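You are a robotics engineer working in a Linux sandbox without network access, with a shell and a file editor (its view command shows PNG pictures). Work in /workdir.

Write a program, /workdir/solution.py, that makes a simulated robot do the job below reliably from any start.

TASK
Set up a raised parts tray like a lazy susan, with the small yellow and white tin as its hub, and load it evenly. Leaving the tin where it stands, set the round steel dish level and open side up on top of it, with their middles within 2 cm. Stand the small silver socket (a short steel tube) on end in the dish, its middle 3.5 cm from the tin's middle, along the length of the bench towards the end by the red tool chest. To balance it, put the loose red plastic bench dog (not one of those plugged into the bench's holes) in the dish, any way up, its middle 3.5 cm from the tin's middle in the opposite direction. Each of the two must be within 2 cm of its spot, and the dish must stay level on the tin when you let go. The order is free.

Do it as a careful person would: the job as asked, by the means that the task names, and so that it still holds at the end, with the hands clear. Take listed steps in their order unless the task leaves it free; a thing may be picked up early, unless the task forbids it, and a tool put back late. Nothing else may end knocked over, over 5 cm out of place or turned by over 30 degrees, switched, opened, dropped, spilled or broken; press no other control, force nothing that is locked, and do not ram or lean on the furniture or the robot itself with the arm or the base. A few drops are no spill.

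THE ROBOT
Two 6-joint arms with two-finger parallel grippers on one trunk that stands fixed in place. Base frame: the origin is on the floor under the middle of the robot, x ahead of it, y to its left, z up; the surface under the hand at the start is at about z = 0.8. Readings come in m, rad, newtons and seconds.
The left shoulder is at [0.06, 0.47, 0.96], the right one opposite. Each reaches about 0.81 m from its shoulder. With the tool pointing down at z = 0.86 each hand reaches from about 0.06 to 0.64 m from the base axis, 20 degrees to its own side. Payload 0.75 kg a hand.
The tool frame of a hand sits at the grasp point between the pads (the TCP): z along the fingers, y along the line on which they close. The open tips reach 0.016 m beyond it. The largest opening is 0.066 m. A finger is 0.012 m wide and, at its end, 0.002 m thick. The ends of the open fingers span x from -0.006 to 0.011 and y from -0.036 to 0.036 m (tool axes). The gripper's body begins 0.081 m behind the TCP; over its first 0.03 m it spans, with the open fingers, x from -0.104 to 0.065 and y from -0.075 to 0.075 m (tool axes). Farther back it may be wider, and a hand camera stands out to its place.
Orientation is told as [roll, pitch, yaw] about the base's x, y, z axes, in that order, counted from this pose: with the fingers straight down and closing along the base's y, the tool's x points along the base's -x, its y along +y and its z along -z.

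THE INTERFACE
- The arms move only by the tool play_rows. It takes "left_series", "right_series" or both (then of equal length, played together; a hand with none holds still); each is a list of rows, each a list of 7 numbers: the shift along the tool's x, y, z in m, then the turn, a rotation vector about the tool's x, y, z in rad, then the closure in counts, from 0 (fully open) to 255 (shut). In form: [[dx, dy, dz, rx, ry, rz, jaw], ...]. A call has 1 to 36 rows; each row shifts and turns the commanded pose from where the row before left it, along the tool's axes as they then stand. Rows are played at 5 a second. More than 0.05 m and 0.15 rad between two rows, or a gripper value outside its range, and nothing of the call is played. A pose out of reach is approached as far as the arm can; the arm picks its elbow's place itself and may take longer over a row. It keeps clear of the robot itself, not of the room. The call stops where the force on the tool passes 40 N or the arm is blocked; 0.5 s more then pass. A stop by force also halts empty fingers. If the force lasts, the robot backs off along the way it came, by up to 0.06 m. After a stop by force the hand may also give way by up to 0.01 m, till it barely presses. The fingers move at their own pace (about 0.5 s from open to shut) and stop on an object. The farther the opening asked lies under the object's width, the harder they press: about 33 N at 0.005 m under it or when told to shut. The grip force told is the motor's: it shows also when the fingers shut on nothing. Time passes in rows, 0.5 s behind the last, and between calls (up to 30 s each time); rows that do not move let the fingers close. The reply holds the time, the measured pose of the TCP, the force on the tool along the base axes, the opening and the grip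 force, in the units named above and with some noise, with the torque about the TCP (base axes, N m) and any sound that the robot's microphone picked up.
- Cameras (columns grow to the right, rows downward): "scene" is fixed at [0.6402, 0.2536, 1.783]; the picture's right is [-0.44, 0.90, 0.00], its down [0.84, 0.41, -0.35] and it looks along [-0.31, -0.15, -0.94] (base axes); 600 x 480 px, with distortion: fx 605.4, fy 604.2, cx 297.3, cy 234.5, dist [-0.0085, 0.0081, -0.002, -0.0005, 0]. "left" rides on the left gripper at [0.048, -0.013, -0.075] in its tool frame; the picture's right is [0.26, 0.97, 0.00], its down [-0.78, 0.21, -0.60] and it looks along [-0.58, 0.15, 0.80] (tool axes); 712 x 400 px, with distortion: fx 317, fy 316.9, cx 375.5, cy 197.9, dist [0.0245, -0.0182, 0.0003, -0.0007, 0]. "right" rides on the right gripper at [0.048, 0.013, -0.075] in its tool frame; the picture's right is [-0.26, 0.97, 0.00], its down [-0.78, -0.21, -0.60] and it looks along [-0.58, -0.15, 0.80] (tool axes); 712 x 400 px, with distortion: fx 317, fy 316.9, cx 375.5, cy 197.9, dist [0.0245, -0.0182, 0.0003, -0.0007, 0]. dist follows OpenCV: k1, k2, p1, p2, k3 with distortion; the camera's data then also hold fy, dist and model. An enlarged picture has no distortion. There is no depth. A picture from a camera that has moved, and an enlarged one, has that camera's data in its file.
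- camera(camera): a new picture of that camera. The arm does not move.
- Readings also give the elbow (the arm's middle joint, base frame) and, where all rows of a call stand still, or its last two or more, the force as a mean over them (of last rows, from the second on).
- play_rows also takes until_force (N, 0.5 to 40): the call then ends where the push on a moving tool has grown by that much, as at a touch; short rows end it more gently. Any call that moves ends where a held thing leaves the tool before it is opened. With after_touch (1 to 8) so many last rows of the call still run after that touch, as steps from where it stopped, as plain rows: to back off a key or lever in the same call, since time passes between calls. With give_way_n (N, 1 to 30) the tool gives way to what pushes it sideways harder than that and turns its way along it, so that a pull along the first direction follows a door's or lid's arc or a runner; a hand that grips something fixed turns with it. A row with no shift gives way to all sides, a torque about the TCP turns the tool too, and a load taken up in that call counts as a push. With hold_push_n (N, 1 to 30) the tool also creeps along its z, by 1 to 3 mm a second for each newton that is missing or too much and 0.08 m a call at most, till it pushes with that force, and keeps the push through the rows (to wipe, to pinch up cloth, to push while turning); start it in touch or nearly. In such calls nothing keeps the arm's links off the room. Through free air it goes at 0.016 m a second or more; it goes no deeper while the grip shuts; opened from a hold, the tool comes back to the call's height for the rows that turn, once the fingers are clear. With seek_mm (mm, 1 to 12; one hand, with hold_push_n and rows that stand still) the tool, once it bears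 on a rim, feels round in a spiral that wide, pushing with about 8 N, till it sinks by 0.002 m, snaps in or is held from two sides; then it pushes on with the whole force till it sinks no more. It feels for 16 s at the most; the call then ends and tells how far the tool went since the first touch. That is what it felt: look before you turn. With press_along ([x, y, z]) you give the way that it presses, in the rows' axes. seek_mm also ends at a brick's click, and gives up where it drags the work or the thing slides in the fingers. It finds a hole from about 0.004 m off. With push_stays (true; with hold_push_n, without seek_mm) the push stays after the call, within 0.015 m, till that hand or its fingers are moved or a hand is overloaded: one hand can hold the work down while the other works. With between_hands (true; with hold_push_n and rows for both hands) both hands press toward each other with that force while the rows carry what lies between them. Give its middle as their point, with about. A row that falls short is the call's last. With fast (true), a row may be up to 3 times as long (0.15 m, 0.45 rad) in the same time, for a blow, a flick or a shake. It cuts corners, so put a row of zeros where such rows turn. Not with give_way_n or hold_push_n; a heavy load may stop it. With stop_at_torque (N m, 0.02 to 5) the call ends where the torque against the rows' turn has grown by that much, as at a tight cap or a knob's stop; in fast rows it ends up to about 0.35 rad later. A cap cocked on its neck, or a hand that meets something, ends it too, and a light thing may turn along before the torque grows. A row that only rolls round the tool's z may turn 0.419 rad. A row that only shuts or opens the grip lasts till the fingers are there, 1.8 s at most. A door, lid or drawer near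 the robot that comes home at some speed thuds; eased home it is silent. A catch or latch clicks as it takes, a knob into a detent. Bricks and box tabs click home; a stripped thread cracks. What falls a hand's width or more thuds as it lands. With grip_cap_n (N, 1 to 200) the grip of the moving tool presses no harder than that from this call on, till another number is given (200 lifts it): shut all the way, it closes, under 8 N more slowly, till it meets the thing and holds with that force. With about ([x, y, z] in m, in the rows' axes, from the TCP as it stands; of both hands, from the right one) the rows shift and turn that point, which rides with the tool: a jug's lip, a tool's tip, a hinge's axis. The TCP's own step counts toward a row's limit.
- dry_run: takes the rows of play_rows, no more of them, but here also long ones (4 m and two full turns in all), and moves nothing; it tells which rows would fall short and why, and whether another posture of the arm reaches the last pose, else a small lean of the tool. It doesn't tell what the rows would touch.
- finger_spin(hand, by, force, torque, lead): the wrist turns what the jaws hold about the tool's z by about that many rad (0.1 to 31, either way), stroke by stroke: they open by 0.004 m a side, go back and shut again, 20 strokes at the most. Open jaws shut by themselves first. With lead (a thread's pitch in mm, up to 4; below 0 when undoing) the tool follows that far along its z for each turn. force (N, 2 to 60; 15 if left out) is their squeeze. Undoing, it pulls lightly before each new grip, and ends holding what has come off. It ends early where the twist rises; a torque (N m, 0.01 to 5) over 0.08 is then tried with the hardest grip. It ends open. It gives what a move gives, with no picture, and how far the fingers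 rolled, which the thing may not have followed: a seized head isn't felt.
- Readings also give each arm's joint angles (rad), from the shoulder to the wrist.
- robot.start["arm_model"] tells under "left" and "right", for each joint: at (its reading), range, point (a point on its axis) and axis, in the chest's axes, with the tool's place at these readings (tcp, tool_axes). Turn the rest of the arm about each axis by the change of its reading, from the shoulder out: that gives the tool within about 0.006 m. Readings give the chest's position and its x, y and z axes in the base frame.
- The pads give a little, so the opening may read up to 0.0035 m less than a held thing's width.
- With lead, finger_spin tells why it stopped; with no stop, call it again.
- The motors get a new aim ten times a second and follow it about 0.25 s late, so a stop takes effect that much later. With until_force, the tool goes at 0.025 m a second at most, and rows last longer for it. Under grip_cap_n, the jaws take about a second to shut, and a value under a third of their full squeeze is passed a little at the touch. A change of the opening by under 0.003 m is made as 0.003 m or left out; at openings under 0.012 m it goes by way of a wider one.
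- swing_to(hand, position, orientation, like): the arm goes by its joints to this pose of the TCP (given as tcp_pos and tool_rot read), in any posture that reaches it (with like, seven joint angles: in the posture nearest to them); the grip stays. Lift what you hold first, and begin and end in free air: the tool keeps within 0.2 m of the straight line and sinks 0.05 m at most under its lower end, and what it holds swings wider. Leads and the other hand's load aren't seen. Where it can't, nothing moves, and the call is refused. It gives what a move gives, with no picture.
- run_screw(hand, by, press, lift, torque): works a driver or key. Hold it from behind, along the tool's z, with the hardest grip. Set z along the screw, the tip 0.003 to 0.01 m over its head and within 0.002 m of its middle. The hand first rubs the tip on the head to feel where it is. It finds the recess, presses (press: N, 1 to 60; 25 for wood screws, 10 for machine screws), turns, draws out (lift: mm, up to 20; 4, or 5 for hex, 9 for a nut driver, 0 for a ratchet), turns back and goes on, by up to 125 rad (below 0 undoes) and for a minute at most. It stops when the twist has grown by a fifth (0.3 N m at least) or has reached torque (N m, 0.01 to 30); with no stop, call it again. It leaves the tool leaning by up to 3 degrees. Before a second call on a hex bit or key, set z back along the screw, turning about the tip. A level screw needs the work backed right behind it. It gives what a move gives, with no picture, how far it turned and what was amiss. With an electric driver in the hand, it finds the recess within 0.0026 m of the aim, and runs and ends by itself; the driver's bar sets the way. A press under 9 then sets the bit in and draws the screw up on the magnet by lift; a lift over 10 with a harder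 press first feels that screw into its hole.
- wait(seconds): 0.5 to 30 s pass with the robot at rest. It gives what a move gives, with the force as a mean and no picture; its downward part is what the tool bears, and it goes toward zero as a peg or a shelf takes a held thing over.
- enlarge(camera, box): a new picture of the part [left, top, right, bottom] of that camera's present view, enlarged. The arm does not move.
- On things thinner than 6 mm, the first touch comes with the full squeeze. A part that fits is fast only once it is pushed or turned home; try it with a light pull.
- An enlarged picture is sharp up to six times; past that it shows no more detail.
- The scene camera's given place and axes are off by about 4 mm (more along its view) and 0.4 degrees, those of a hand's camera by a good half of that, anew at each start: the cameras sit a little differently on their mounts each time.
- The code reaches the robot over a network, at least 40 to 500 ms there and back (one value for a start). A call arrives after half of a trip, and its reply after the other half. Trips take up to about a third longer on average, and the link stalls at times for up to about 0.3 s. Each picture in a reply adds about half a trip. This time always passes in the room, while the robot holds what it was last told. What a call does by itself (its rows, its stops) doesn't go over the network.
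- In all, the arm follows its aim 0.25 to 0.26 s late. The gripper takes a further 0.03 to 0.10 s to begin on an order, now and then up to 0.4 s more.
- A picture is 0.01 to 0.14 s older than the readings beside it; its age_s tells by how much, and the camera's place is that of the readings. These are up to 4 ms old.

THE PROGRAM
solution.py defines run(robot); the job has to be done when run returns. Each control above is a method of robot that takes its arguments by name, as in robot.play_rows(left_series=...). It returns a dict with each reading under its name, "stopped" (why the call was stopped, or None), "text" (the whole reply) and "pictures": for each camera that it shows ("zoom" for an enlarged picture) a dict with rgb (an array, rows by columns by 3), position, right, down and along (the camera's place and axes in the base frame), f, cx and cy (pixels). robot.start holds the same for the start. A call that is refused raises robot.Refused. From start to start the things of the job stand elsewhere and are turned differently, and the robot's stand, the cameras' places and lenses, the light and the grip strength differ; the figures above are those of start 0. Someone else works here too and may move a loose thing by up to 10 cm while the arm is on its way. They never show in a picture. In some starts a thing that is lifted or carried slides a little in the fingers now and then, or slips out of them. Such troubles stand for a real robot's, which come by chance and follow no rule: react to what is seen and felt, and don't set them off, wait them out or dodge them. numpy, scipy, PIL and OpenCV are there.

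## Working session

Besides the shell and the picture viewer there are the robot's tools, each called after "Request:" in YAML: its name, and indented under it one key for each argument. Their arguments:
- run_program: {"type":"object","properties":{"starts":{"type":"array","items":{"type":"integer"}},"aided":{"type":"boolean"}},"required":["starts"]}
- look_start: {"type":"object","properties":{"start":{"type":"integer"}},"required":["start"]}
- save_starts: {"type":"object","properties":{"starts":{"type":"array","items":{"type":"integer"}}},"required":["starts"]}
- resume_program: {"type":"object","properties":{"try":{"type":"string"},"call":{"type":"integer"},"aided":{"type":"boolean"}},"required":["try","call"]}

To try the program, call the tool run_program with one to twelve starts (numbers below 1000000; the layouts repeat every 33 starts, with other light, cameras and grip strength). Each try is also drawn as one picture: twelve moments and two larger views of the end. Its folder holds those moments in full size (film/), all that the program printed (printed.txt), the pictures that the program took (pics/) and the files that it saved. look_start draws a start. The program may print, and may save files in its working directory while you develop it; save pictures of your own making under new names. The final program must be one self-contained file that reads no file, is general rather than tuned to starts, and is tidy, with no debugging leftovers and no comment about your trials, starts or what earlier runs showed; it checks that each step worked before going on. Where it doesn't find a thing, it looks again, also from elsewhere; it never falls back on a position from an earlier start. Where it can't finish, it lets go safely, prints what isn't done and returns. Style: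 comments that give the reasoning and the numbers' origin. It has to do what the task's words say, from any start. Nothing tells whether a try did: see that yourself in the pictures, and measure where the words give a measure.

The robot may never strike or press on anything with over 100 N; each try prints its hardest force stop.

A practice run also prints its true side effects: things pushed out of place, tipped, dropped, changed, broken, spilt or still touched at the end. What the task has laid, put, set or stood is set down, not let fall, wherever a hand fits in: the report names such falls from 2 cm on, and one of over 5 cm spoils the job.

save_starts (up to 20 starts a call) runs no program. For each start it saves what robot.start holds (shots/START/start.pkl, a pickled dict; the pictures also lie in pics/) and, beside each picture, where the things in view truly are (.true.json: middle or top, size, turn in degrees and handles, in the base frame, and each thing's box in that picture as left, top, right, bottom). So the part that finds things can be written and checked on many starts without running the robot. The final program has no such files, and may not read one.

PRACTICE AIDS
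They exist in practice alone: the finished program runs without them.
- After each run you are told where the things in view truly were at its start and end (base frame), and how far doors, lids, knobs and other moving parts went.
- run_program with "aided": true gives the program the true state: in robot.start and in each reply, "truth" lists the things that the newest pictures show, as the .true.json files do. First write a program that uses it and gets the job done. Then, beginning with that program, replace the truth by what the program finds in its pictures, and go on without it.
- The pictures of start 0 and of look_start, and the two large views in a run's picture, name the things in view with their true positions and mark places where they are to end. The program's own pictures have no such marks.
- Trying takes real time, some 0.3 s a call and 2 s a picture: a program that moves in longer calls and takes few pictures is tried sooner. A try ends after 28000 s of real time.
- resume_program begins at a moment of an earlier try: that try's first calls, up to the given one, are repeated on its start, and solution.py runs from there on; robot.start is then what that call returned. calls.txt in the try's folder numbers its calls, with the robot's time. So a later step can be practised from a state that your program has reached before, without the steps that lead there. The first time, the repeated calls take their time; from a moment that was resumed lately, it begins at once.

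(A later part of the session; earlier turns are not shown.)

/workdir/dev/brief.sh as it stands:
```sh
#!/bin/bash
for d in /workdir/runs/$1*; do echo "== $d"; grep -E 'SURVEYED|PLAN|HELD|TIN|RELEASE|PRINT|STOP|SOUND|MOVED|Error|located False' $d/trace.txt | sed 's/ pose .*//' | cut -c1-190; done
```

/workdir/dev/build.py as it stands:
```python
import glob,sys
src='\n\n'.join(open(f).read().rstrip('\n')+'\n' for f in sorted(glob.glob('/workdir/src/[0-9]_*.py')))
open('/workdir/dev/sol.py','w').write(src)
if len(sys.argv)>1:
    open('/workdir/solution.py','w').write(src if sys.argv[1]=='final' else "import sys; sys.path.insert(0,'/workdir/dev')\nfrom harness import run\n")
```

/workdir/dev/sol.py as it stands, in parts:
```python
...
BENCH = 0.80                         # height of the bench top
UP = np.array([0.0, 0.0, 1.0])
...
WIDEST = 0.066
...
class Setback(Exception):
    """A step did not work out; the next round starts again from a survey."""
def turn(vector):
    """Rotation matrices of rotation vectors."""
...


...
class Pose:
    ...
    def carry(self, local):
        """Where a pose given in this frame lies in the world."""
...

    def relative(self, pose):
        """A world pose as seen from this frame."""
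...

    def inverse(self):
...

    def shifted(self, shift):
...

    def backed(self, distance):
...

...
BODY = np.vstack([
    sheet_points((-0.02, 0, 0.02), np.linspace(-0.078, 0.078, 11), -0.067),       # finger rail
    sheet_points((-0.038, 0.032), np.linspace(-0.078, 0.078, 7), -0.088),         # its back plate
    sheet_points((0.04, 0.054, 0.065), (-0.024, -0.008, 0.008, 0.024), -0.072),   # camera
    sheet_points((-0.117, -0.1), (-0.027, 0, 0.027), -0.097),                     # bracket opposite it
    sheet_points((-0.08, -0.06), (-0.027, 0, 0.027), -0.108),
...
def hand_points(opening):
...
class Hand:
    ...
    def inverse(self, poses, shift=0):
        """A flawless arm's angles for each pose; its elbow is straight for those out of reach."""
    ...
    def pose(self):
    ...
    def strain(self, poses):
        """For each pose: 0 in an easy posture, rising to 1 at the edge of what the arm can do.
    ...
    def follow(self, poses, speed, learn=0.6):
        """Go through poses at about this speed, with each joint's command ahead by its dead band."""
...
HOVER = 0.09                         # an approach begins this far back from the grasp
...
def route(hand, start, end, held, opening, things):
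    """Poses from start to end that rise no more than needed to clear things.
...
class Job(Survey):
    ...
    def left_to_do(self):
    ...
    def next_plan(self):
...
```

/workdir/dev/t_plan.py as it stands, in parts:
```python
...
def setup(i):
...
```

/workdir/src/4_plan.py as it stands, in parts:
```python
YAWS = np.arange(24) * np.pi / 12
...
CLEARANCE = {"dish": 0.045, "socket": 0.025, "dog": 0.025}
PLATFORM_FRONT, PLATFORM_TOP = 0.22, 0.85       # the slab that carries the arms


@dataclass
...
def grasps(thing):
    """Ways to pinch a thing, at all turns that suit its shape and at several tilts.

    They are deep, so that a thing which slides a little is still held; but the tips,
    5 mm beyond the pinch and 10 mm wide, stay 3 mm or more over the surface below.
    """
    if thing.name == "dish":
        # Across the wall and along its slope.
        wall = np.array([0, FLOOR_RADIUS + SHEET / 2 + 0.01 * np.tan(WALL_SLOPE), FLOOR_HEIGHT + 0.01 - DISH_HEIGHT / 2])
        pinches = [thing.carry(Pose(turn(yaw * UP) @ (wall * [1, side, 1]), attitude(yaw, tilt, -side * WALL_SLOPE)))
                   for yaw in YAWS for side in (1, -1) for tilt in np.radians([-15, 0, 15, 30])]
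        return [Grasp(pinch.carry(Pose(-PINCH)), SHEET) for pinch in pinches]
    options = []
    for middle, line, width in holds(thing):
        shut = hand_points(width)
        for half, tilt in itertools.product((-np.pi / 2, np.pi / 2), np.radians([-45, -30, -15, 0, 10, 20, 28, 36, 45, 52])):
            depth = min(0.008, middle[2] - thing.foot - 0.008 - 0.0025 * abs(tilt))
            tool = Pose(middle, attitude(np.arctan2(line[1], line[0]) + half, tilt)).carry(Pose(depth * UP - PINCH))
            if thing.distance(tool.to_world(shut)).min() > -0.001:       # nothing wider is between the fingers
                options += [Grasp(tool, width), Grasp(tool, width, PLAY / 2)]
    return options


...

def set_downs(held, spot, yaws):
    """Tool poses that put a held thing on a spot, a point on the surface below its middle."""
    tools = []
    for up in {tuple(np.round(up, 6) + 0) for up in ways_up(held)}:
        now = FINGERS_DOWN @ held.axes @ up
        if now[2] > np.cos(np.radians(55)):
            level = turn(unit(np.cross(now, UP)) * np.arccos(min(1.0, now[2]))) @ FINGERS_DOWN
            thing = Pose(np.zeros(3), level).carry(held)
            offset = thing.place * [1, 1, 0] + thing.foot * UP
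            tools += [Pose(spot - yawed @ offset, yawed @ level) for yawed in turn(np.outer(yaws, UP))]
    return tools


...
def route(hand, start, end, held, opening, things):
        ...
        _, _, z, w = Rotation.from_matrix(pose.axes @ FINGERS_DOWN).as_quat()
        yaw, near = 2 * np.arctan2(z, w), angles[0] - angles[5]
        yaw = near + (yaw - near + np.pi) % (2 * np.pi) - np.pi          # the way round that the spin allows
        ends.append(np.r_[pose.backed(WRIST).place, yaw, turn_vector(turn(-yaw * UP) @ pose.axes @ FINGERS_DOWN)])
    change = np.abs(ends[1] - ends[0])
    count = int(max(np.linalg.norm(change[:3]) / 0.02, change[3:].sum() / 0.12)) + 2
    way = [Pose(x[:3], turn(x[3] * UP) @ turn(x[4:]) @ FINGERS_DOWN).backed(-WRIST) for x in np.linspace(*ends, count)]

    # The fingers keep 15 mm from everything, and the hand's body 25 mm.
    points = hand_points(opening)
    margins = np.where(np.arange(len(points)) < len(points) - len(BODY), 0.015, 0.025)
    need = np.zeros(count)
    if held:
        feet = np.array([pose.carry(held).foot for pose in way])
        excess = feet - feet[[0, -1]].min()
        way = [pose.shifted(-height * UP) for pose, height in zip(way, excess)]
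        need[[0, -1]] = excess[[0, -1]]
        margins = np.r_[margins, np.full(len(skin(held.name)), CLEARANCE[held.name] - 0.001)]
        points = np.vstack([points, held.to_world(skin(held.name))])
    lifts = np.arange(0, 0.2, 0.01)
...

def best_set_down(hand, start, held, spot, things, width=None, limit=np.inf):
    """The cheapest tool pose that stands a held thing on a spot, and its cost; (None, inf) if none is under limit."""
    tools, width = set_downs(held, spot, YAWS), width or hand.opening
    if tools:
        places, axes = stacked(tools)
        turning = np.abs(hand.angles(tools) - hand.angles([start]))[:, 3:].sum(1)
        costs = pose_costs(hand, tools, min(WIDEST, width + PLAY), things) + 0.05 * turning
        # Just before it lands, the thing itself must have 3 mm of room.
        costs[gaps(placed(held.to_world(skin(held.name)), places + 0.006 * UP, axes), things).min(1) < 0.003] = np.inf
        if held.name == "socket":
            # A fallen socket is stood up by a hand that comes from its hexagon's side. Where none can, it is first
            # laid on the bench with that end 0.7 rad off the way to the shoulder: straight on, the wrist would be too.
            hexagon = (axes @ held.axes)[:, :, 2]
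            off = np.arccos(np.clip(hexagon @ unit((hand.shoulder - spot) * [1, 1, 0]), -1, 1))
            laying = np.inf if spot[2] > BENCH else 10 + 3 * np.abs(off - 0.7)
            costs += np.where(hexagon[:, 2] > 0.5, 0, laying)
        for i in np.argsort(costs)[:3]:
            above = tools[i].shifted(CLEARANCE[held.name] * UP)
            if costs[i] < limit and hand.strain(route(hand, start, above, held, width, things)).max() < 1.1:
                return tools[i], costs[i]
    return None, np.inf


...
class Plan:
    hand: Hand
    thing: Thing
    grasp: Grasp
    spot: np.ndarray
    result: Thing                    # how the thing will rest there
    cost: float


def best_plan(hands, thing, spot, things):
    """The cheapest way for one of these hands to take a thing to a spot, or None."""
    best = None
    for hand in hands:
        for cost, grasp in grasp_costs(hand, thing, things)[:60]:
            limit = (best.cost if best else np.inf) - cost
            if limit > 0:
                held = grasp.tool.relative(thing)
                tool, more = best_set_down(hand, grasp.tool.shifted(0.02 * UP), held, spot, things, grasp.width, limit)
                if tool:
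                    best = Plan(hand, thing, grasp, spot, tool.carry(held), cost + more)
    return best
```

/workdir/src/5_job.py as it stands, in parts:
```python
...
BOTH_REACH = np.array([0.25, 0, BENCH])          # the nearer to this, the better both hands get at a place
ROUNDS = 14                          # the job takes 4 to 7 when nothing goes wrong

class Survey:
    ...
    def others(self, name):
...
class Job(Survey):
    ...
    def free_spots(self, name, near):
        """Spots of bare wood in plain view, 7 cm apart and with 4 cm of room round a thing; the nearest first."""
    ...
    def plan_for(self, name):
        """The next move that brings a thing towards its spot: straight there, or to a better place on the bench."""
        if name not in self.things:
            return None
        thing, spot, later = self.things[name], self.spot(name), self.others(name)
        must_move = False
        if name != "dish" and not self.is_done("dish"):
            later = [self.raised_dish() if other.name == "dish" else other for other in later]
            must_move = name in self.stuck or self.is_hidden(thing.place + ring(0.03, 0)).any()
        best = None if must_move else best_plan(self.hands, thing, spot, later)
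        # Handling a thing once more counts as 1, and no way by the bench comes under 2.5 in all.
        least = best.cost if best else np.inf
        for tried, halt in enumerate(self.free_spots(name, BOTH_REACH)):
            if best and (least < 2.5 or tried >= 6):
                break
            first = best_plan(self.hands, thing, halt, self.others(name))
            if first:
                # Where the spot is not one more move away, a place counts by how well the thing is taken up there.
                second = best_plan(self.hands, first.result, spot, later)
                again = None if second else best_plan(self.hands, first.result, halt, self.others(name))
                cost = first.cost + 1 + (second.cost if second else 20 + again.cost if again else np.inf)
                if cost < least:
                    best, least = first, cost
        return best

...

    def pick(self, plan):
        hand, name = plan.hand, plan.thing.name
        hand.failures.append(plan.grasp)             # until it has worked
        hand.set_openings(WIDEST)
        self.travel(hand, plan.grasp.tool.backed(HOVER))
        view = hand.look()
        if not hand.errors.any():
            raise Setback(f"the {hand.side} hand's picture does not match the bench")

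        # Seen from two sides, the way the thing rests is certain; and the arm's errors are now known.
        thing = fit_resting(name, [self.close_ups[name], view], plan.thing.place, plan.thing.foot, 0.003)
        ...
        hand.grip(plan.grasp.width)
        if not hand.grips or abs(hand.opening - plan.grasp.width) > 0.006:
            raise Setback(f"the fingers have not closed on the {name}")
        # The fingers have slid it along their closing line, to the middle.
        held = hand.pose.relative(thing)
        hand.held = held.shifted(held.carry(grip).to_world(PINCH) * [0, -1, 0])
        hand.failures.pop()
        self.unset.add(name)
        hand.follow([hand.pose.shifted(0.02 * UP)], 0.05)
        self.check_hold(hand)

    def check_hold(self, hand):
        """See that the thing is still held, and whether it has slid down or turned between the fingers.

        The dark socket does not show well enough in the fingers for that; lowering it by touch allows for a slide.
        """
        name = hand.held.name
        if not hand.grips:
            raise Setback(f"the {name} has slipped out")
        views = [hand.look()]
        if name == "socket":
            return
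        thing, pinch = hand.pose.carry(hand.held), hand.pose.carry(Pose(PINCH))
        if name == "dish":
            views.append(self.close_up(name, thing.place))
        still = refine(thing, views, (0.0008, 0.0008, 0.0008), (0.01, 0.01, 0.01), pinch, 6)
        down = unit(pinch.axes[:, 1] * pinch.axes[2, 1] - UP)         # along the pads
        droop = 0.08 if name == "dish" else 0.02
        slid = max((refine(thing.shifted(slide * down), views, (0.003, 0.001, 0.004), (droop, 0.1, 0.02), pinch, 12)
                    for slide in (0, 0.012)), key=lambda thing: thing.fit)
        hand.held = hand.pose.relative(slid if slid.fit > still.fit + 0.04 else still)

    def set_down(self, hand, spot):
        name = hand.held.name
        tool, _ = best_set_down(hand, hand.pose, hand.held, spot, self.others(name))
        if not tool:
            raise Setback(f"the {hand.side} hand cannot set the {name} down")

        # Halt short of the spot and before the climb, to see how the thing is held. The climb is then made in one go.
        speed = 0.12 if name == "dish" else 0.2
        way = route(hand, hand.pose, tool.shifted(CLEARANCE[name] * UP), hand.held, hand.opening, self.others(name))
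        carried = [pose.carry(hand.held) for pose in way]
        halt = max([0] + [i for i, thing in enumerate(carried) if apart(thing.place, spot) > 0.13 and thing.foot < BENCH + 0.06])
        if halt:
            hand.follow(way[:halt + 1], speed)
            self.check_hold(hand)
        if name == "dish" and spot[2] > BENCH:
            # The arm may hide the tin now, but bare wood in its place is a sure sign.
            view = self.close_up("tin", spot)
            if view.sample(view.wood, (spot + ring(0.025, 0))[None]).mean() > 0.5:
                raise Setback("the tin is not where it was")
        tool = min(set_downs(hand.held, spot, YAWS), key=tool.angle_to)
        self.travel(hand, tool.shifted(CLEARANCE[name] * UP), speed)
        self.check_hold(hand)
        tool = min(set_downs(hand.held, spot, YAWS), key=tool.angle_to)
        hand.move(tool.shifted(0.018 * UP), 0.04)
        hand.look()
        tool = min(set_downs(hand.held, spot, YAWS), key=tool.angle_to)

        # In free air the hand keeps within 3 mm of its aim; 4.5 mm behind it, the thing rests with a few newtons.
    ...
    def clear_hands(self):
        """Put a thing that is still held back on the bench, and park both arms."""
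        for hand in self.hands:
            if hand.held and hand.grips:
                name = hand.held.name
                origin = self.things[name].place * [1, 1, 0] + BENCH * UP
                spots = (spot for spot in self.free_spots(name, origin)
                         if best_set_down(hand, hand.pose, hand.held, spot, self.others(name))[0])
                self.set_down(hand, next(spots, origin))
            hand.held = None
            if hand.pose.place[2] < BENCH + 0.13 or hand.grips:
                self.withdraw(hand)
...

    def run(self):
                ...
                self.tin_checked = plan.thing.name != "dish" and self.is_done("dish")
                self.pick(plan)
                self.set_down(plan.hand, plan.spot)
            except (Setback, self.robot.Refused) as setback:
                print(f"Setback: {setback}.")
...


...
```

```bash
cd /workdir && cp -r src /tmp/src_before && python - <<'E'
import re
def sub(path,old,new,count=1):
    s=open(path).read(); assert s.count(old)>=1,(path,old); 
    if count==1: assert s.count(old)==1,(path,old,s.count(old))
    open(path,'w').write(s.replace(old,new))
P='src/4_plan.py'; J='src/5_job.py'
sub(P,'''PLATFORM_FRONT, PLATFORM_TOP = 0.22, 0.85       # the slab that carries the arms
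''','''PLATFORM_FRONT, PLATFORM_TOP = 0.22, 0.85       # the slab that carries the arms
LAYING = 10                          # the cost of laying the socket down; any way to stand it costs less
''')
sub(P,'''    They are deep, so that a thing which slides a little is still held; but the tips,
    5 mm beyond the pinch and 10 mm wide, stay 3 mm or more over the surface below.
''','''    They are deep, so that a thing which slides a little is still held. But the tips, 5 mm beyond
    the pinch and 10 mm wide, stay 5 mm over the surface below, or 3 mm for a thing that lies low.
''')
sub(P,'''        shut = hand_points(width)
''','''        shut, height = hand_points(width), middle[2] - thing.foot
''')
sub(P,'''            depth = min(0.008, middle[2] - thing.foot - 0.008 - 0.0025 * abs(tilt))
''','''            depth = min(0.008, height - (0.01 if height > 0.012 else 0.008 + 0.0025 * abs(tilt)))
''')
sub(P,'def set_downs(held, spot, yaws):','def set_downs(held, spot):')
sub(P,'for yawed in turn(np.outer(yaws, UP))]\n    return tools\n','''for yawed in turn(np.outer(YAWS, UP))]
    return tools


def nearest_set_down(held, spot, tool):
    return min(set_downs(held, spot), key=tool.angle_to, default=tool)
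''')
sub(P,'''    # The fingers keep 15 mm from everything, and the hand's body 25 mm.
    points = hand_points(opening)
    margins = np.where(np.arange(len(points)) < len(points) - len(BODY), 0.015, 0.025)
''','''    # The hand keeps 3 cm from everything, as it cuts corners at speed. Fingers that hold a thing stay lower.
    points = hand_points(opening)
    margins = np.r_[np.full(len(points) - len(BODY), 0.015 if held else 0.03), np.full(len(BODY), 0.025 if held else 0.03)]
''')
sub(P,'''def best_set_down(hand, start, held, spot, things, width=None, limit=np.inf):''','''def best_set_down(hand, start, held, spot, things, width, limit=np.inf):''')
sub(P,'''    tools, width = set_downs(held, spot, YAWS), width or hand.opening
''','''    tools = set_downs(held, spot)
''')
sub(P,'else 10 + 3 * np.abs(off - 0.7)','else LAYING + 3 * np.abs(off - 0.7)')
sub(P,'''    result: Thing                    # how the thing will rest there
    cost: float
''','''    release: Pose                    # the tool's pose as it lets go there
    cost: float

    @property
    def result(self):
        return self.release.carry(self.grasp.tool.relative(self.thing))
''')
sub(P,'spot, tool.carry(held), cost + more)','spot, tool, cost + more)')

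sub(J,'ROUNDS = 14 ','ROUNDS = 18 ')
sub(J,'''                cost = first.cost + 1 + (second.cost if second else 20 + again.cost if again else np.inf)
''','''                rest = second.cost if second else 2 * LAYING + again.cost if again and again.cost < LAYING else np.inf
                cost = first.cost + 1 + rest
''')
sub(J,'''    def pick(self, plan):
''','''    def pick(self, plan):
        """Take the thing up; returns the plan as it stands after the hand's own look at the thing."""
''')
sub(J,'''        hand.follow([hand.pose.shifted(0.02 * UP)], 0.05)
        self.check_hold(hand)

''','''        hand.follow([hand.pose.shifted(0.02 * UP)], 0.05)
        self.check_hold(hand)
        return plan

''')
sub(J,'''    def set_down(self, hand, spot):
        name = hand.held.name
        tool, _ = best_set_down(hand, hand.pose, hand.held, spot, self.others(name))
        if not tool:
            raise Setback(f"the {hand.side} hand cannot set the {name} down")
''','''    def way_down(self, hand, spot):
        return best_set_down(hand, hand.pose, hand.held, spot, self.others(hand.held.name), hand.opening)[0]

    def set_down(self, hand, spot, planned):
        """Set the held thing down on a spot, in the best way for the hold as it is, or else as planned."""
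        name = hand.held.name
        tool = self.way_down(hand, spot) or nearest_set_down(hand.held, spot, planned)
''')
sub(J,'min(set_downs(hand.held, spot, YAWS), key=tool.angle_to)','nearest_set_down(hand.held, spot, tool)',count=0)
sub(J,'''        """Put a thing that is still held back on the bench, and park both arms."""
''','''        """Put a thing that is still held on the bench, or else back where it was, and park both arms."""
''')
sub(J,'''                name = hand.held.name
                origin = self.things[name].place * [1, 1, 0] + BENCH * UP
                spots = (spot for spot in self.free_spots(name, origin)
                         if best_set_down(hand, hand.pose, hand.held, spot, self.others(name))[0])
                self.set_down(hand, next(spots, origin))
''','''                thing = self.things[hand.held.name]
                origin = thing.place * [1, 1, 0] + thing.foot * UP
                spots = (spot for spot in self.free_spots(thing.name, origin) if self.way_down(hand, spot))
                self.set_down(hand, next(spots, origin), thing.carry(hand.held.inverse()))
''')
sub(J,'''                self.pick(plan)
                self.set_down(plan.hand, plan.spot)
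''','''                plan = self.pick(plan)
                self.set_down(plan.hand, plan.spot, plan.release)
''')
E
export OMP_NUM_THREADS=1; python dev/build.py stub; cat dev/t_route.py; (python dev/t_plan.py 0 1 2 3 4 5 6 7 8 9 > /tmp/a.txt 2>&1 & python dev/t_plan.py 10 11 12 13 14 15 16 17 18 19 > /tmp/b.txt 2>&1; wait); cat /tmp/a.txt /tmp/b.txt
```

```text
import sys; sys.path.insert(0,'/workdir/dev')
from t_plan import *
np.set_printoptions(precision=0,linewidth=220)
for i in map(int,sys.argv[1:]):
    job=setup(i)
    while job.left_to_do():
        p=job.next_plan(); k=p.thing.name; held=p.grasp.tool.relative(p.thing); st=p.grasp.tool.shifted(.02*UP)
        tool,_=best_set_down(p.hand,st,held,p.spot,job.others(k),p.grasp.width)
        way=route(p.hand,st,tool.shifted(CLEARANCE[k]*UP),held,p.grasp.width,job.others(k))
        print(i,k,' '.join(f"{apart(w.carry(held).place,job.things['tin'].place)*1e2:.0f}:{(w.carry(held).foot-BENCH)*1e3:.0f}" for w in way))
        job.things[k]=tool.carry(held)
 0  | dish l w2 0.9 t20 s0.0>t20 s0.0 | dog r w27 1.5 t20 s0.0>t20 s0.3 | socket r w18 2.7 t30 s0.0>t30 s0.8 11s
 1  | dog r w27 0.8 t 0 s0.0>t 0 s0.0 HALT [ 0.4  -0.08] | dish l w2 0.9 t20 s0.0>t20 s0.0 | dog r w27 1.3 t20 s0.0>t20 s0.0 | socket l w18 1.3 t20 s0.3>t20 s0.2 3s
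 2  | dish l w2 0.9 t20 s0.0>t20 s0.0 | dog r w27 1.0 t10 s0.0>t10 s0.0 | socket r w18 1.3 t20 s0.1>t20 s0.3 2s
 3  | dog r w27 0.7 t10 s0.0>t10 s0.0 HALT [ 0.4  -0.06] | dish l w2 0.9 t20 s0.0>t20 s0.0 | dog r w27 1.2 t20 s0.0>t20 s0.0 | socket r w18 2.1 t28 s0.0>t28 s0.5 3s
 4  | dish l w2 0.9 t20 s0.0>t20 s0.0 | dog r w27 1.1 t10 s0.0>t10 s0.1 | socket r w18 1.8 t28 s0.2>t28 s0.0 2s
 5  | dish l w2 0.9 t20 s0.0>t20 s0.0 | dog r w27 0.7 t 0 s0.0>t 0 s0.0 | socket r w18 0.5 t 0 s0.0>t 0 s0.0 1s
 6  | dish l w2 1.9 t25 s0.0>t25 s0.6 | dog r w27 0.8 t10 s0.0>t10 s0.0 | socket r w18 0.9 t10 s0.0>t10 s0.2 2s
 7  | dog r w27 0.9 t10 s0.1>t10 s0.0 HALT [ 0.38 -0.14] | dish l w2 0.9 t20 s0.0>t20 s0.0 | dog r w27 1.3 t20 s0.0>t20 s0.1 | socket r w18 2.2 t28 s0.0>t28 s0.5 3s
 8  | dish l w2 0.9 t20 s0.0>t20 s0.0 | dog r w27 0.9 t10 s0.0>t10 s0.0 | socket r w18 0.9 t15 s0.0>t15 s0.3 2s
 9  | socket r w18 0.6 t10 s0.0>t10 s0.0 HALT [ 0.32 -0.02] | dish l w2 0.9 t20 s0.0>t20 s0.0 | dog r w27 2.3 t28 s0.5>t28 s0.3 | socket l w18 0.9 t 0 s0.3>t 0 s0.0 6s
10  | dish l w2 0.9 t20 s0.0>t20 s0.0 | dog r w27 0.8 t10 s0.0>t10 s0.0 | socket r w18 1.1 t20 s0.0>t20 s0.0 2s
11  | dish l w2 0.9 t20 s0.0>t20 s0.0 | dog r w27 0.7 t10 s0.0>t10 s0.0 | socket r w18 0.9 t10 s0.0>t10 s0.2 2s
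12  | dish r w2 0.9 t20 s0.0>t20 s-0.0 | dog r w27 0.6 t 0 s0.0>t 0 s0.0 | socket r w18 0.5 t 0 s0.0>t 0 s0.0 1s
13  | socket r w18 0.6 t10 s0.0>t10 s0.0 HALT [ 0.32 -0.08] | dish l w2 0.9 t20 s0.0>t20 s0.0 | dog r w44 2.3 t30 s0.0>t30 s0.4 | socket l w18 1.3 t20 s0.0>t20 s0.0 7s
14  | dish l w2 0.9 t20 s0.0>t20 s0.0 | dog r w44 1.4 t20 s0.0>t20 s0.0 | socket r w18 1.7 t20 s0.0>t20 s0.5 2s
15  | socket r w18 0.5 t 0 s0.0>t 0 s0.0 HALT [0.32 0.  ] | dish r w2 0.9 t20 s0.0>t20 s0.0 | dog r w27 0.7 t 0 s0.0>t 0 s0.0 | socket r w18 0.6 t10 s0.0>t10 s0.0 2s
16  | dish l w2 0.9 t20 s0.0>t20 s0.0 | dog r w27 1.1 t15 s0.0>t15 s0.3 | socket r w18 1.9 t28 s0.0>t28 s0.2 2s
17  | dog r w27 0.7 t 0 s0.0>t 0 s0.0 HALT [0.32 0.  ] | dish r w2 0.9 t20 s0.1>t20 s0.0 | dog r w27 0.7 t 0 s0.0>t 0 s0.0 | socket r w18 0.5 t 0 s0.0>t 0 s0.0 2s
18  | dish l w2 0.9 t20 s0.0>t20 s0.0 | dog r w27 0.7 t 0 s0.0>t 0 s0.0 | socket r w18 0.6 t 0 s0.0>t 0 s0.0 1s
19  | socket l w18 0.7 t10 s0.1>t10 s0.0 HALT [0.32 0.04] | dish l w2 0.9 t20 s0.0>t20 s0.0 | dog l w27 1.4 t20 s0.3>t20 s0.0 | socket l w18 0.5 t 0 s0.0>t 0 s0.0 2s
```

```bash
cd /workdir && export OMP_NUM_THREADS=1; cat > dev/t_empty.py <<'E'
import sys; sys.path.insert(0,'/workdir/dev')
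from t_plan import *
for i in map(int,sys.argv[1:]):
    job=setup(i); o=''
    while job.left_to_do():
        p=job.next_plan(); h=p.hand; rest=h.pose; T=list(job.things.values())
        w1=route(h,rest,p.grasp.tool.backed(HOVER),None,WIDEST,T); w2=route(h,w1[-1],p.grasp.tool.backed(.06),None,p.grasp.opening,T)
        job.things[p.thing.name]=p.result; T=list(job.things.values())
        w3=route(h,p.release.backed(.06),rest,None,p.grasp.opening,T)
        o+=f" | {p.thing.name} "+' '.join(f"s{h.strain(w).max():.1f}" for w in (w1,w2,w3))+f" lift {(w1[-2].place-w1[-1].place)[2]*1e3:.0f} {(w2[-2].place-w2[-1].place)[2]*1e3:.0f} {(w3[0].place-p.release.backed(.06).place)[2]*1e3:.0f}"
    print(i,o,flush=True)
E
(python dev/t_empty.py 0 1 2 3 4 5 6 7 8 9 13 14 16 19 > /tmp/a.txt 2>&1 & python dev/t_lying.py 3 2 5 8 10 > /tmp/b.txt 2>&1; python dev/t_lying.py 5 2 5 8 10 >> /tmp/b.txt 2>&1; wait); cat /tmp/a.txt; cut -c1-260 /tmp/b.txt
```

```text
0  | dish s0.0 s0.0 s-0.0 lift 0 0 0 | dog s0.0 s0.0 s0.3 lift 0 -0 -0 | socket s0.0 s0.0 s0.8 lift 0 -0 20
1  | dog s0.3 s0.3 s-0.0 lift 0 0 0 | dish s0.0 s0.0 s-0.0 lift -0 -0 0 | dog s0.0 s0.0 s0.0 lift 0 -0 0 | socket s0.1 s0.1 s0.2 lift 20 20 0
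2  | dish s-0.0 s0.0 s-0.0 lift 0 0 -0 | dog s0.0 s0.0 s0.2 lift 0 0 0 | socket s0.0 s0.0 s0.4 lift 0 -0 10
3  | dog s0.0 s0.0 s-0.0 lift 0 0 0 | dish s0.0 s0.0 s-0.0 lift 0 0 0 | dog s0.0 s0.0 s-0.0 lift 0 -0 0 | socket s0.0 s0.0 s0.4 lift 0 0 20
4  | dish s0.0 s0.0 s-0.0 lift 0 0 0 | dog s0.0 s0.0 s0.3 lift 0 0 0 | socket s0.0 s0.0 s-0.0 lift 0 0 20
5  | dish s0.0 s0.0 s0.0 lift 0 0 0 | dog s0.0 s0.0 s-0.0 lift 0 0 0 | socket s0.0 s0.0 s-0.0 lift 0 0 0
6  | dish s0.0 s0.0 s0.4 lift 0 0 0 | dog s0.0 s0.0 s-0.0 lift 0 0 0 | socket s0.0 s0.0 s0.3 lift 0 0 -0
7  | dog s0.4 s0.4 s-0.0 lift 0 0 0 | dish s0.0 s0.0 s-0.0 lift 0 0 0 | dog s0.0 s0.0 s0.1 lift 0 -0 0 | socket s0.0 s0.0 s0.4 lift 0 0 20
8  | dish s0.0 s0.0 s-0.0 lift 0 0 0 | dog s0.0 s0.0 s-0.0 lift 0 0 0 | socket s0.0 s0.0 s0.3 lift 0 0 0
9  | socket s0.1 s0.1 s-0.0 lift 0 0 0 | dish s0.0 s0.0 s-0.0 lift 0 0 0 | dog s0.5 s0.5 s0.1 lift 0 0 0 | socket s0.6 s0.6 s-0.0 lift 0 0 0
13  | socket s0.0 s0.0 s-0.0 lift 0 0 0 | dish s0.0 s0.0 s-0.0 lift 0 0 0 | dog s0.0 s0.0 s0.4 lift 0 -0 0 | socket s0.0 s0.0 s-0.0 lift -0 0 0
14  | dish s0.0 s0.0 s-0.0 lift 0 0 0 | dog s0.0 s0.0 s-0.0 lift 0 -0 0 | socket s0.0 s0.0 s0.5 lift 0 0 10
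16  | dish s0.0 s0.0 s-0.0 lift 0 0 0 | dog s0.0 s0.0 s0.3 lift 0 0 0 | socket s0.0 s0.0 s0.1 lift 0 0 20
19  | socket s0.2 s0.2 s-0.0 lift 0 0 0 | dish s0.0 s0.0 s-0.0 lift 0 0 0 | dog s0.3 s0.3 s-0.0 lift 0 -0 0 | socket s0.0 s0.0 s-0.0 lift 0 0 0
2 bench OK  | dog l w27 0.7 t10 s0.0>t10 s0.0 HALT [0.48 0.18] | dish l w2 0.9 t20 s0.0>t20 s0.0 HALT [0.46 0.36] | socket l w18 11.9 t20 s0.4>t20 s0.6 HALT [0.32 0.2 ] | dish l w2 0.9 t20 s0.0>t20 s0.0 | dog l w27 0.7 t10 s0.0>t10 s0.0 | socket l w18 6.2 t52 
2 dish OK  | socket l w28 15.5 t10 s0.1>t 0 s0.3 HALT [0.48 0.1 ] | socket l w18 6.0 t52 s0.8>t38 s0.0 3s
5 bench OK  | socket r w18 4.9 t45 s0.2>t45 s0.2 3s
5 dish OK  | socket l w18 11.6 t20 s0.4>t20 s0.0 HALT [0.44 0.02] | socket l w18 5.9 t52 s0.5>t38 s0.0 5s
8 bench OK  | socket r w18 10.8 t 0 s0.0>t 0 s0.3 HALT [ 0.32 -0.18] | socket r w18 5.2 t45 s0.8>t45 s0.0 5s
10 bench OK  | socket r w18 11.1 t10 s0.1>t10 s0.0 HALT [ 0.4  -0.12] | socket r w18 4.8 t45 s0.5>t45 s0.1 3s
10 dish OK  | socket l w28 15.5 t28 s0.0>t 0 s0.3 HALT [0.46 0.08] | socket l w18 5.4 t52 s0.5>t38 s0.0 4s
2 bench OK  | socket r w28 13.9 t15 s0.0>t 0 s0.1 HALT [ 0.44 -0.16] | socket r w18 4.9 t45 s0.6>t45 s0.0 5s
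2 dish OK  | socket l w28 16.1 t20 s0.1>t 0 s0.3 HALT [0.48 0.1 ] | socket l w18 6.0 t52 s0.8>t38 s0.0 3s
5 bench OK  | socket r w18 18.0 t20 s0.8>t20 s0.7 HALT [0.38 0.08] | socket l w18 6.3 t52 s0.8>t38 s0.0 7s
8 bench OK  | socket r w18 12.3 t30 s0.0>t30 s0.2 HALT [ 0.32 -0.18] | socket r w18 5.4 t45 s0.8>t45 s0.0 5s
8 dish OK  | dog r w44 1.0 t10 s0.0>t10 s0.0 HALT [ 0.5 -0.3] | socket r w18 4.2 t45 s0.0>t45 s0.0 | dog r w27 0.8 t10 s0.0>t10 s0.0 6s
10 bench OK  | socket r w18 4.9 t45 s0.3>t45 s0.1 3s
10 dish OK  | socket l w18 4.2 t45 s0.1>t45 s0.0 HALT [0.4  0.16] | socket l w18 0.6 t 0 s0.0>t 0 s0.0 2s
```

Request:
run_program:
  starts: [198,207,212,213,214]
  aided: true

```text
start 198: the program ran to its end; ended at 274 s after 185 calls; force stops 0; side effects: none; picture: runs/025_start198/film.png
truly, at the start (base frame, m): steel parts dish middle [0.469, 0.394, 0.821], turned -66.0 degrees; small wax polish tin middle [0.395, 0.075, 0.836], turned -90.0 degrees; thirteen millimetre socket middle [0.515, -0.101, 0.814], turned -36.0 degrees; bench dog middle [0.497, -0.186, 0.82], turned -156.0 degrees; left vice crank middle [0.353, -0.051, 0.739], turned to 0.0 degrees (shut -144.0, open 4680.0); marker pen middle [0.6, 0.216, 0.809], turned 5.0 degrees; marker cap middle [0.605, 0.165, 0.81], turned 5.0 degrees; sanding block middle [0.625, 0.355, 0.815], turned -82.0 degrees
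truly, at the end (base frame, m): steel parts dish middle [0.396, 0.074, 0.893], turned -100.0 degrees; small wax polish tin middle [0.396, 0.075, 0.836], turned -90.0 degrees; thirteen millimetre socket middle [0.394, 0.109, 0.9], turned 36.0 degrees; bench dog middle [0.396, 0.042, 0.899], turned -90.0 degrees
truly, parts that move: left vice crank turns from -144 (shut) to 4680 (open) degrees: 0 at the start, 0 to 0 on the way, 0 at the end; vice jaw slides from -2 (shut) to 65 (open) mm: 0 at the start, 0 to 0 on the way, 0 at the end
Setback: the dog is not where it was.
The dish is on the tin, with the socket and the dog at their spots.
sim 272s real 315s cpu 64s pics 75

start 207: the program ran to its end; ended at 234 s after 153 calls; force stops 0; side effects: none; picture: runs/025_start207/film.png
truly, at the start (base frame, m): steel parts dish middle [0.35, 0.344, 0.821], turned 129.0 degrees; small wax polish tin middle [0.339, 0.134, 0.836], turned -90.0 degrees; thirteen millimetre socket middle [0.482, -0.075, 0.814], turned 90.0 degrees; bench dog middle [0.426, 0.017, 0.82], turned -66.0 degrees; left vice crank middle [0.353, -0.001, 0.739], turned to 0.0 degrees (shut -144.0, open 4680.0); marker cap middle [0.605, 0.215, 0.81], turned 5.0 degrees; marker pen middle [0.6, 0.266, 0.809], turned 5.0 degrees; sanding block middle [0.625, 0.405, 0.815], turned -82.0 degrees
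truly, at the end (base frame, m): steel parts dish middle [0.34, 0.136, 0.893], turned 112.0 degrees; small wax polish tin middle [0.339, 0.134, 0.836], turned -89.0 degrees; thirteen millimetre socket middle [0.341, 0.167, 0.9], turned 120.0 degrees; bench dog middle [0.341, 0.1, 0.906], turned -90.0 degrees
truly, parts that move: left vice crank turns from -144 (shut) to 4680 (open) degrees: 0 at the start, 0 to 0 on the way, 0 at the end; vice jaw slides from -2 (shut) to 65 (open) mm: 0 at the start, 0 to 0 on the way, 0 at the end
The dish is on the tin, with the socket and the dog at their spots.
sim 232s real 266s cpu 53s pics 59

start 212: the program ran to its end; ended at 202 s after 122 calls; force stops 0; side effects: none; picture: runs/025_start212/film.png
truly, at the start (base frame, m): steel parts dish middle [0.387, 0.185, 0.821], turned -3.0 degrees; small wax polish tin middle [0.389, 0.026, 0.836], turned -90.0 degrees; thirteen millimetre socket middle [0.46, -0.267, 0.814], turned 35.0 degrees; bench dog middle [0.431, -0.097, 0.82], turned 176.0 degrees; left vice crank middle [0.353, -0.101, 0.739], turned to 0.0 degrees (shut -144.0, open 4680.0); marker cap middle [0.605, 0.115, 0.81], turned 5.0 degrees; marker pen middle [0.6, 0.166, 0.809], turned 5.0 degrees; sanding block middle [0.625, 0.305, 0.815], turned -82.0 degrees
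truly, at the end (base frame, m): steel parts dish middle [0.389, 0.025, 0.893], turned -45.0 degrees; small wax polish tin middle [0.389, 0.026, 0.836], turned -90.0 degrees; thirteen millimetre socket middle [0.389, 0.063, 0.9], turned 41.0 degrees; bench dog middle [0.389, -0.01, 0.906], turned 180.0 degrees; left vice crank middle [0.353, -0.101, 0.739], turned to 0.0 degrees (shut -144.0, open 4680.0)
truly, parts that move: left vice crank turns from -144 (shut) to 4680 (open) degrees: 0 at the start, 0 to 0 on the way, 0 at the end; vice jaw slides from -2 (shut) to 65 (open) mm: 0 at the start, 0 to 0 on the way, 0 at the end
The dish is on the tin, with the socket and the dog at their spots.
sim 198s real 219s cpu 41s pics 46

start 213: the program ran to its end; ended at 232 s after 123 calls; force stops 0; side effects: none; picture: runs/025_start213/film.png
truly, at the start (base frame, m): steel parts dish middle [0.478, 0.032, 0.821], turned 178.0 degrees; small wax polish tin middle [0.442, -0.155, 0.836], turned -90.0 degrees; thirteen millimetre socket middle [0.53, -0.255, 0.814], turned 31.0 degrees; bench dog middle [0.288, -0.41, 0.82], turned 102.0 degrees; left vice crank middle [0.353, -0.051, 0.739], turned to 0.0 degrees (shut -144.0, open 4680.0); marker cap middle [0.605, 0.165, 0.81], turned 5.0 degrees; marker pen middle [0.6, 0.216, 0.809], turned 5.0 degrees; vice jaw middle [0.676, -0.367, 0.789], slid to 0.0 (shut -0.002, open 0.065)
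truly, at the end (base frame, m): steel parts dish middle [0.445, -0.154, 0.893], turned 167.0 degrees; small wax polish tin middle [0.444, -0.154, 0.836], turned -90.0 degrees; thirteen millimetre socket middle [0.445, -0.117, 0.9], turned 47.0 degrees; bench dog middle [0.442, -0.189, 0.906], turned 105.0 degrees
truly, parts that move: left vice crank turns from -144 (shut) to 4680 (open) degrees: 0 at the start, 0 to 0 on the way, 0 at the end; vice jaw slides from -2 (shut) to 65 (open) mm: 0 at the start, 0 to 0 on the way, 0 at the end; right vice crank turns from -144 (shut) to 4680 (open) degrees: 0 at the start, 0 to 0 on the way, 0 at the end
The dish is on the tin, with the socket and the dog at their spots.
sim 228s real 241s cpu 42s pics 47

start 214: the program ran to its end; ended at 756 s after 391 calls; force stops 0; side effects: socket tipped; socket on the floor; socket was dropped, not set down; picture: runs/025_start214/film.png
truly, at the start (base frame, m): steel parts dish middle [0.414, 0.192, 0.821], turned -45.0 degrees; small wax polish tin middle [0.392, 0.031, 0.836], turned -90.0 degrees; thirteen millimetre socket middle [0.447, -0.077, 0.814], turned -113.0 degrees; bench dog middle [0.328, -0.277, 0.82], turned -18.0 degrees; left vice crank middle [0.353, -0.001, 0.739], turned to 0.0 degrees (shut -144.0, open 4680.0); marker cap middle [0.605, 0.215, 0.81], turned 5.0 degrees; marker pen middle [0.6, 0.266, 0.809], turned 5.0 degrees; sanding block middle [0.625, 0.405, 0.815], turned -82.0 degrees
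truly, at the end (base frame, m): steel parts dish middle [0.484, 0.2, 0.821], turned -49.0 degrees; small wax polish tin middle [0.393, 0.031, 0.836], turned -90.0 degrees; bench dog middle [0.502, -0.079, 0.821], turned -106.0 degrees
truly, parts that move: left vice crank turns from -144 (shut) to 4680 (open) degrees: 0 at the start, 0 to 0 on the way, 0 at the end; vice jaw slides from -2 (shut) to 65 (open) mm: 0 at the start, 0 to 0 on the way, 0 at the end; right vice crank turns from -144 (shut) to 4680 (open) degrees: 0 at the start, 0 to 0 on the way, 0 at the end
Setback: the right arm was stopped: stopped in row 7 (right hand): the held thing left the tool; the commanded pose is now the measured one.
Setback: the socket is not to be seen.
Setback: the socket is not to be seen.
Not done: the dish and the dog and the socket.
sim 756s real 797s cpu 168s pics 181
```

```bash
cd /workdir && bash dev/brief.sh 025_start214; grep -n -B14 -A6 'STOPPED' runs/025_start214/trace.txt | cut -c1-200; bash dev/brief.sh 025_start198 | grep -v SURV
```

```text
== /workdir/runs/025_start214
[  3.6 c13 p11] SURVEYED dish 0.81 [-1.   0.5  0. ] tin 0.79 [0. 0. 0.] dog 0.97 [ 1.5 -1.4  0.5] socket 1.14 [ 0.9 -0.5  0. ]
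[  3.6 c13 p11] PLAN dish left cost 0.90 spot [388.8  28.9 872. ] tilt 20 width 0.002
[ 28.5 c27 p17]   HELD dish [-2.8 61.  35.3] lean 1 width 2.5 | true [-3.3 61.3 35.8] err [ 0.6 -0.2 -0.5] tilt 1 foot 0.815
[ 34.4 c31 p20]   HELD dish [-3.  61.4 35.6] lean 1 width 2.5 | true [-2.6 60.9 35.8] err [-0.4  0.5 -0.2] tilt 1 foot 0.91
[ 49.0 c42 p21] RELEASE dish foot over support -0.4
[ 58.1 c49 p24] SURVEYED tin 0.79 [-1.  0.  0.] dish 0.82 [-0.6 -0.   0. ] dog 0.97 [ 1.5 -1.4  0.5] socket 1.14 [ 0.9 -0.5  0. ]
[ 73.3 c54 p25] TIN moved [0. 0. 0.] fit 0.79 err [-1.  0.  0.]
[ 73.3 c54 p25] PLAN dog right cost 1.09 spot [388.8  -6.1 886. ] tilt 15 width 0.027
[ 96.2 c67 p30]   HELD dog [ 0.4 -0.3 16. ] lean 0 width 27.2 | true [ 2.7  0.6 15.3] err [-2.3 -0.9  0.7] tilt 1 foot 0.82
[ 99.4 c69 p31]   HELD dog [ 0.4 -0.4 15.9] lean 0 width 27.2 | true [ 2.4  0.3 14.7] err [-2.  -0.7  1.2] tilt 1 foot 0.853
[103.1 c71 p32]   HELD dog [ 0.7 -0.1 15.6] lean 0 width 27.2 | true [ 1.4 -0.6 15.2] err [-0.8  0.4  0.4] tilt 1 foot 0.913
[114.8 c81 p33] RELEASE dog foot over support -1.5
[126.7 c88 p36] SURVEYED tin 0.79 [-1.  0.  0.] dish 0.79 [-0.2  0.1  0. ] dog 0.96 [ 0.2 -0.4  0.5] socket 1.14 [ 0.9 -0.6  0. ]
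[126.7 c88 p36] PLAN socket right cost 1.88 spot [388.8  63.9 886. ] tilt 30 width 0.018
[151.8 c101 p41]   HELD socket [ 3.2 -0.   5.8] lean 0 width 15.8 | true [ 4.  -0.3  5.5] err [-0.9  0.3  0.3] tilt 1 foot 0.821
[154.9 c102 p41] STOPPED stopped in row 7 (right hand): the held thing left the tool; the commanded
[154.9 c102 p41] SOUND heard: thud, thud
[154.9 c102 p41] PRINT Setback: the right arm was stopped: stopped in row 7 (right hand): the held thing left the tool; the commanded
[161.8 c103 p41] MOVED thirteen millimetre socket [0.72, -0.245, 0.075] -> [0.568, -0.619, 0.008] tilt 90 since pic 41
[161.8 c103 p41] SOUND heard: thud
[258.4 c149 p66] SURVEYED tin 0.79 [-1.  0.  0.] dish 0.79 [-0.5  0.3  0. ] dog 0.96 [ 0.2 -0.4  0.5]
[258.4 c149 p66] PLAN dog right cost 1.13 spot [500. -80. 800.] tilt 20 width 0.027
[278.9 c160 p70]  look right located False
[285.5 c163 p71]  look right located False
[285.5 c163 p71]   HELD dog [ 7.8 -0.1 13.7] lean 1 width 27.0 | true [ 8.1 -0.1 13.1] err [-0.3  0.   0.6] tilt 1 foot 0.907
[290.8 c165 p72]   HELD dog [ 7.7 -0.4 13.9] lean 0 width 27.0 | true [ 9.3  0.7 12.3] err [-1.6 -1.1  1.6] tilt 1 foot 0.825
[302.6 c175 p73] RELEASE dog foot over support -1.6
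[413.6 c224 p97] SURVEYED tin 0.79 [-1.  0.  0.] dish 0.82 [-0.5 -0.   0. ] dog 0.98 [ 1.2  0.4 -0.5]
[413.6 c224 p97] PLAN dish left cost 0.88 spot [480. 200. 800.] tilt 20 width 0.002
[438.3 c238 p103]   HELD dish [ 2.  61.4 35. ] lean 1 width 2.5 | true [ 2.9 61.2 36.2] err [-1.   0.2 -1.3] tilt 1 foot 0.886
[444.2 c241 p105]   HELD dish [ 2.2 61.  35.7] lean 0 width 2.5 | true [ 1.3 61.3 36.3] err [ 1.  -0.2 -0.6] tilt 0 foot 0.841
[457.3 c251 p106] RELEASE dish foot over support -1.2
[564.3 c301 p131] SURVEYED dish 0.80 [-0.2  1.1  0. ] tin 0.80 [-0.4 -0.4  0. ] dog 0.98 [ 1.2  0.4 -0.5]
[564.3 c301 p131] PRINT Setback: the socket is not to be seen.
[661.0 c346 p156] SURVEYED dish 0.81 [-0.3  1.2  0. ] tin 0.80 [-0.4 -0.4  0. ] dog 0.98 [ 1.2  0.4 -0.5]
[661.0 c346 p156] PRINT Setback: the socket is not to be seen.
[756.4 c391 p181] SURVEYED dish 0.81 [-0.3  1.2  0. ] tin 0.80 [-0.4 -0.4  0. ] dog 0.98 [ 1.3  0.4 -0.5]
[756.4 c391 p181] PRINT Not done: the dish and the dog and the socket.
138-[142.2 c93 p37]  follow right n 4 to [ 462.4 -111.4  870.5] err [ 1.6 -1.4 -1.2] 0.2deg q [0.54, 0.94, 0.97, 0.55, 1.26, 1.41] sag [0, 0, 0, 0, 0, 0]
139-[142.2 c94 p38]  look right located True pose [ 463.4 -112.4  869.1] jump [-0.6  0.4 -0.2] 0.2deg errors [ 2.6  0.9  2.7  1.6  4.4  3.6  0.7 -3.6  1.6]
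140-[142.2 c94 p38]   fit socket fit 1.06 at [444.7 -79.9 814. ] foot 800.0 lean 0.0 | true d [-2.3 -2.9  0. ] foot 800 tilt 0 moved [0.4 0.2 0. ] 0.0
141-[144.7 c95 p38]  follow right n 1 to [455.3 -98.2 844.5] err [ 0.8 -1.3 -0.4] 0.2deg q [0.57, 0.98, 0.99, 0.56, 1.2, 1.4] sag [1, 0, 0, 2, 0, 0]
142-[144.7 c96 p39]  look right located True pose [455.9 -99.3 844.3] jump [-0.2  0.2  0.2] 0.0deg errors [ 3.1  0.7  2.8  1.5  3.8  4.6  0.6 -3.7  1.7]
143-[144.7 c96 p39]   fit socket fit 1.07 at [444.6 -80.  814. ] foot 800.0 lean 0.0 | true d [-2.4 -3.   0. ] foot 800 tilt 0 moved [-0.1 -0.1  0. ] 0.0
144-[147.2 c97 p39]  follow right n 1 to [447.7 -85.3 818.6] err [-0.2  0.6 -0.5] 0.1deg q [0.6, 1.02, 0.99, 0.58, 1.14, 1.4] sag [0, -1, 1, 3, 1, -2]
145-[147.2 c98 p40]  look right located True pose [447.5 -84.7 817.8] jump [ 0.  -0.1 -0.2] 0.1deg errors [ 3.4  0.9  2.9  0.2  2.9  5.2  0.6 -3.7  1.8]
146-[147.2 c98 p40]   fit socket fit 0.94 at [445.4 -79.7 814. ] foot 800.0 lean 0.0 | true d [-1.6 -2.7  0. ] foot 800 tilt 0 moved [0.8 0.3 0. ] 0.0
147-[150.4 c99 p40]  jaw right 0 -> 15.8 force 32.8 shift [-0.3 -0.4 -0.4]
148-[151.8 c100 p40]  follow right n 1 to [447.2 -85.1 837.4] err [ 1.8 -0.3  1.5] 0.4deg q [0.6, 0.99, 0.98, 0.56, 1.18, 1.43] sag [0, 0, 4, 4, -2, -2]
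149-[151.8 c101 p41]  look right located True pose [449.2 -85.3 838.8] jump [ 0.2  0.1 -0.1] 0.0deg errors [ 3.4  1.4  2.7 -0.   2.8  5.2  0.8 -3.6  1.9]
150-[151.8 c101 p41]   HELD socket [ 3.2 -0.   5.8] lean 0 width 15.8 | true [ 4.  -0.3  5.5] err [-0.9  0.3  0.3] tilt 1 foot 0.821
151-[151.8 c101 p41] SET_DOWN
152:[154.9 c102 p41] STOPPED stopped in row 7 (right hand): the held thing left the tool; the commanded pose is now the measured one
153-[154.9 c102 p41] SOUND heard: thud, thud
154-[154.9 c102 p41] PRINT Setback: the right arm was stopped: stopped in row 7 (right hand): the held thing left the tool; the commanded pose is now the measured one.
155-[161.8 c103 p41] MOVED thirteen millimetre socket [0.72, -0.245, 0.075] -> [0.568, -0.619, 0.008] tilt 90 since pic 41
156-[161.8 c103 p41] SOUND heard: thud
157-[161.8 c103 p41]  follow right n 30 to [  59.8 -219.9 1050.1] err [-0.9 -2.6  4.9] 1.4deg q [1.59, -0.17, 1.77, -0.02, 1.52, 0.01] sag [0, 0, 4, 4, -2, -2]
158-[162.7 c105 p42]   fit dish fit 0.79 at [390.3  29.2 893. ] foot 872.0 lean 0.0 | true d [-3.7 -1.8  0. ] foot 872 tilt 0 moved [-0.3  0.2  0. ] 0.0
== /workdir/runs/025_start198
[  4.2 c14 p12] PLAN socket right cost 0.74 spot [320. -60. 800.] tilt 10 width 0.018
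[ 37.0 c27 p17]   HELD socket [ 5.9 -0.   6.7] lean 0 width 17.1 | true [3.  1.3 6.4] err [ 2.8 -1.3  0.3] tilt 2 foot 0.821
[ 39.3 c29 p18]   HELD socket [ 5.9 -0.   6.7] lean 0 width 17.1 | true [3.1 0.3 6.6] err [ 2.8 -0.3  0.1] tilt 2 foot 0.832
[ 42.9 c31 p19]   HELD socket [ 5.9 -0.   6.7] lean 0 width 17.1 | true [ 3.2 -0.9  6.4] err [2.6 0.9 0.3] tilt 2 foot 0.825
[ 55.0 c42 p20] RELEASE socket foot over support -1.5
[ 66.2 c51 p24] PLAN dish left cost 0.90 spot [398.3  80.9 872. ] tilt 20 width 0.002
[ 89.2 c65 p30]   HELD dish [-1.1 61.3 37.6] lean 1 width 2.3 | true [-0.8 58.  36.3] err [-0.3  3.3  1.3] tilt 2 foot 0.815
[ 93.8 c68 p32]   HELD dish [-1.5 61.  37. ] lean 2 width 2.3 | true [-1.5 58.7 37.9] err [ 0.   2.2 -0.8] tilt 1 foot 0.843
[ 99.7 c72 p35]   HELD dish [-1.1 61.2 37.4] lean 1 width 2.3 | true [-0.4 60.6 38.2] err [-0.7  0.6 -0.9] tilt 1 foot 0.911
[114.0 c83 p36] RELEASE dish foot over support -0.5
[138.6 c95 p40] TIN moved [0. 0. 0.] fit 0.81 err [-1.   0.1  0. ]
[138.6 c95 p40] PLAN dog right cost 1.50 spot [398.3  45.9 886. ] tilt 20 width 0.027
[152.2 c100 p41] MOVED bench dog [0.497, -0.186, 0.82] -> [0.489, -0.126, 0.828] tilt 78 since pic 41
[152.2 c101 p42] MOVED bench dog [0.489, -0.126, 0.828] -> [0.5, -0.107, 0.826] tilt 78 since pic 41
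[152.2 c101 p42] PRINT Setback: the dog is not where it was.
[155.0 c102 p42] MOVED bench dog [0.5, -0.107, 0.826] -> [0.493, -0.114, 0.813] tilt 90 since pic 42
[160.9 c116 p54] PLAN dog right cost 2.36 spot [398.3  45.9 886. ] tilt 20 width 0.041
[192.6 c130 p59]   HELD dog [ 1.7 -0.   7.4] lean 90 width 40.9 | true [ 0.8 -0.8  6.9] err [0.9 0.7 0.5] tilt 90 foot 0.822
[195.2 c132 p60]   HELD dog [1.7 0.  7.4] lean 90 width 40.9 | true [ 1.4 -0.7  7.5] err [ 0.3  0.7 -0.1] tilt 90 foot 0.841
[199.4 c134 p61]   HELD dog [1.4 0.  7.3] lean 90 width 40.9 | true [2.  0.1 8.5] err [-0.6 -0.1 -1.2] tilt 89 foot 0.918
[212.6 c145 p62] RELEASE dog foot over support 0.5
[222.6 c152 p65] PLAN socket left cost 1.64 spot [398.3 115.9 886. ] tilt 15 width 0.018
[248.4 c167 p70]   HELD socket [2.8 0.  9. ] lean 0 width 17.7 | true [ 3.3 -0.9  8.2] err [-0.5  0.9  0.8] tilt 1 foot 0.824
[252.4 c169 p71]   HELD socket [2.8 0.  9. ] lean 0 width 17.4 | true [ 0.4  0.  11.7] err [ 2.4 -0.  -2.7] tilt 1 foot 0.903
[262.6 c178 p72] RELEASE socket foot over support 2.6
[272.1 c185 p75] PRINT The dish is on the tin, with the socket and the dog at their spots.
```

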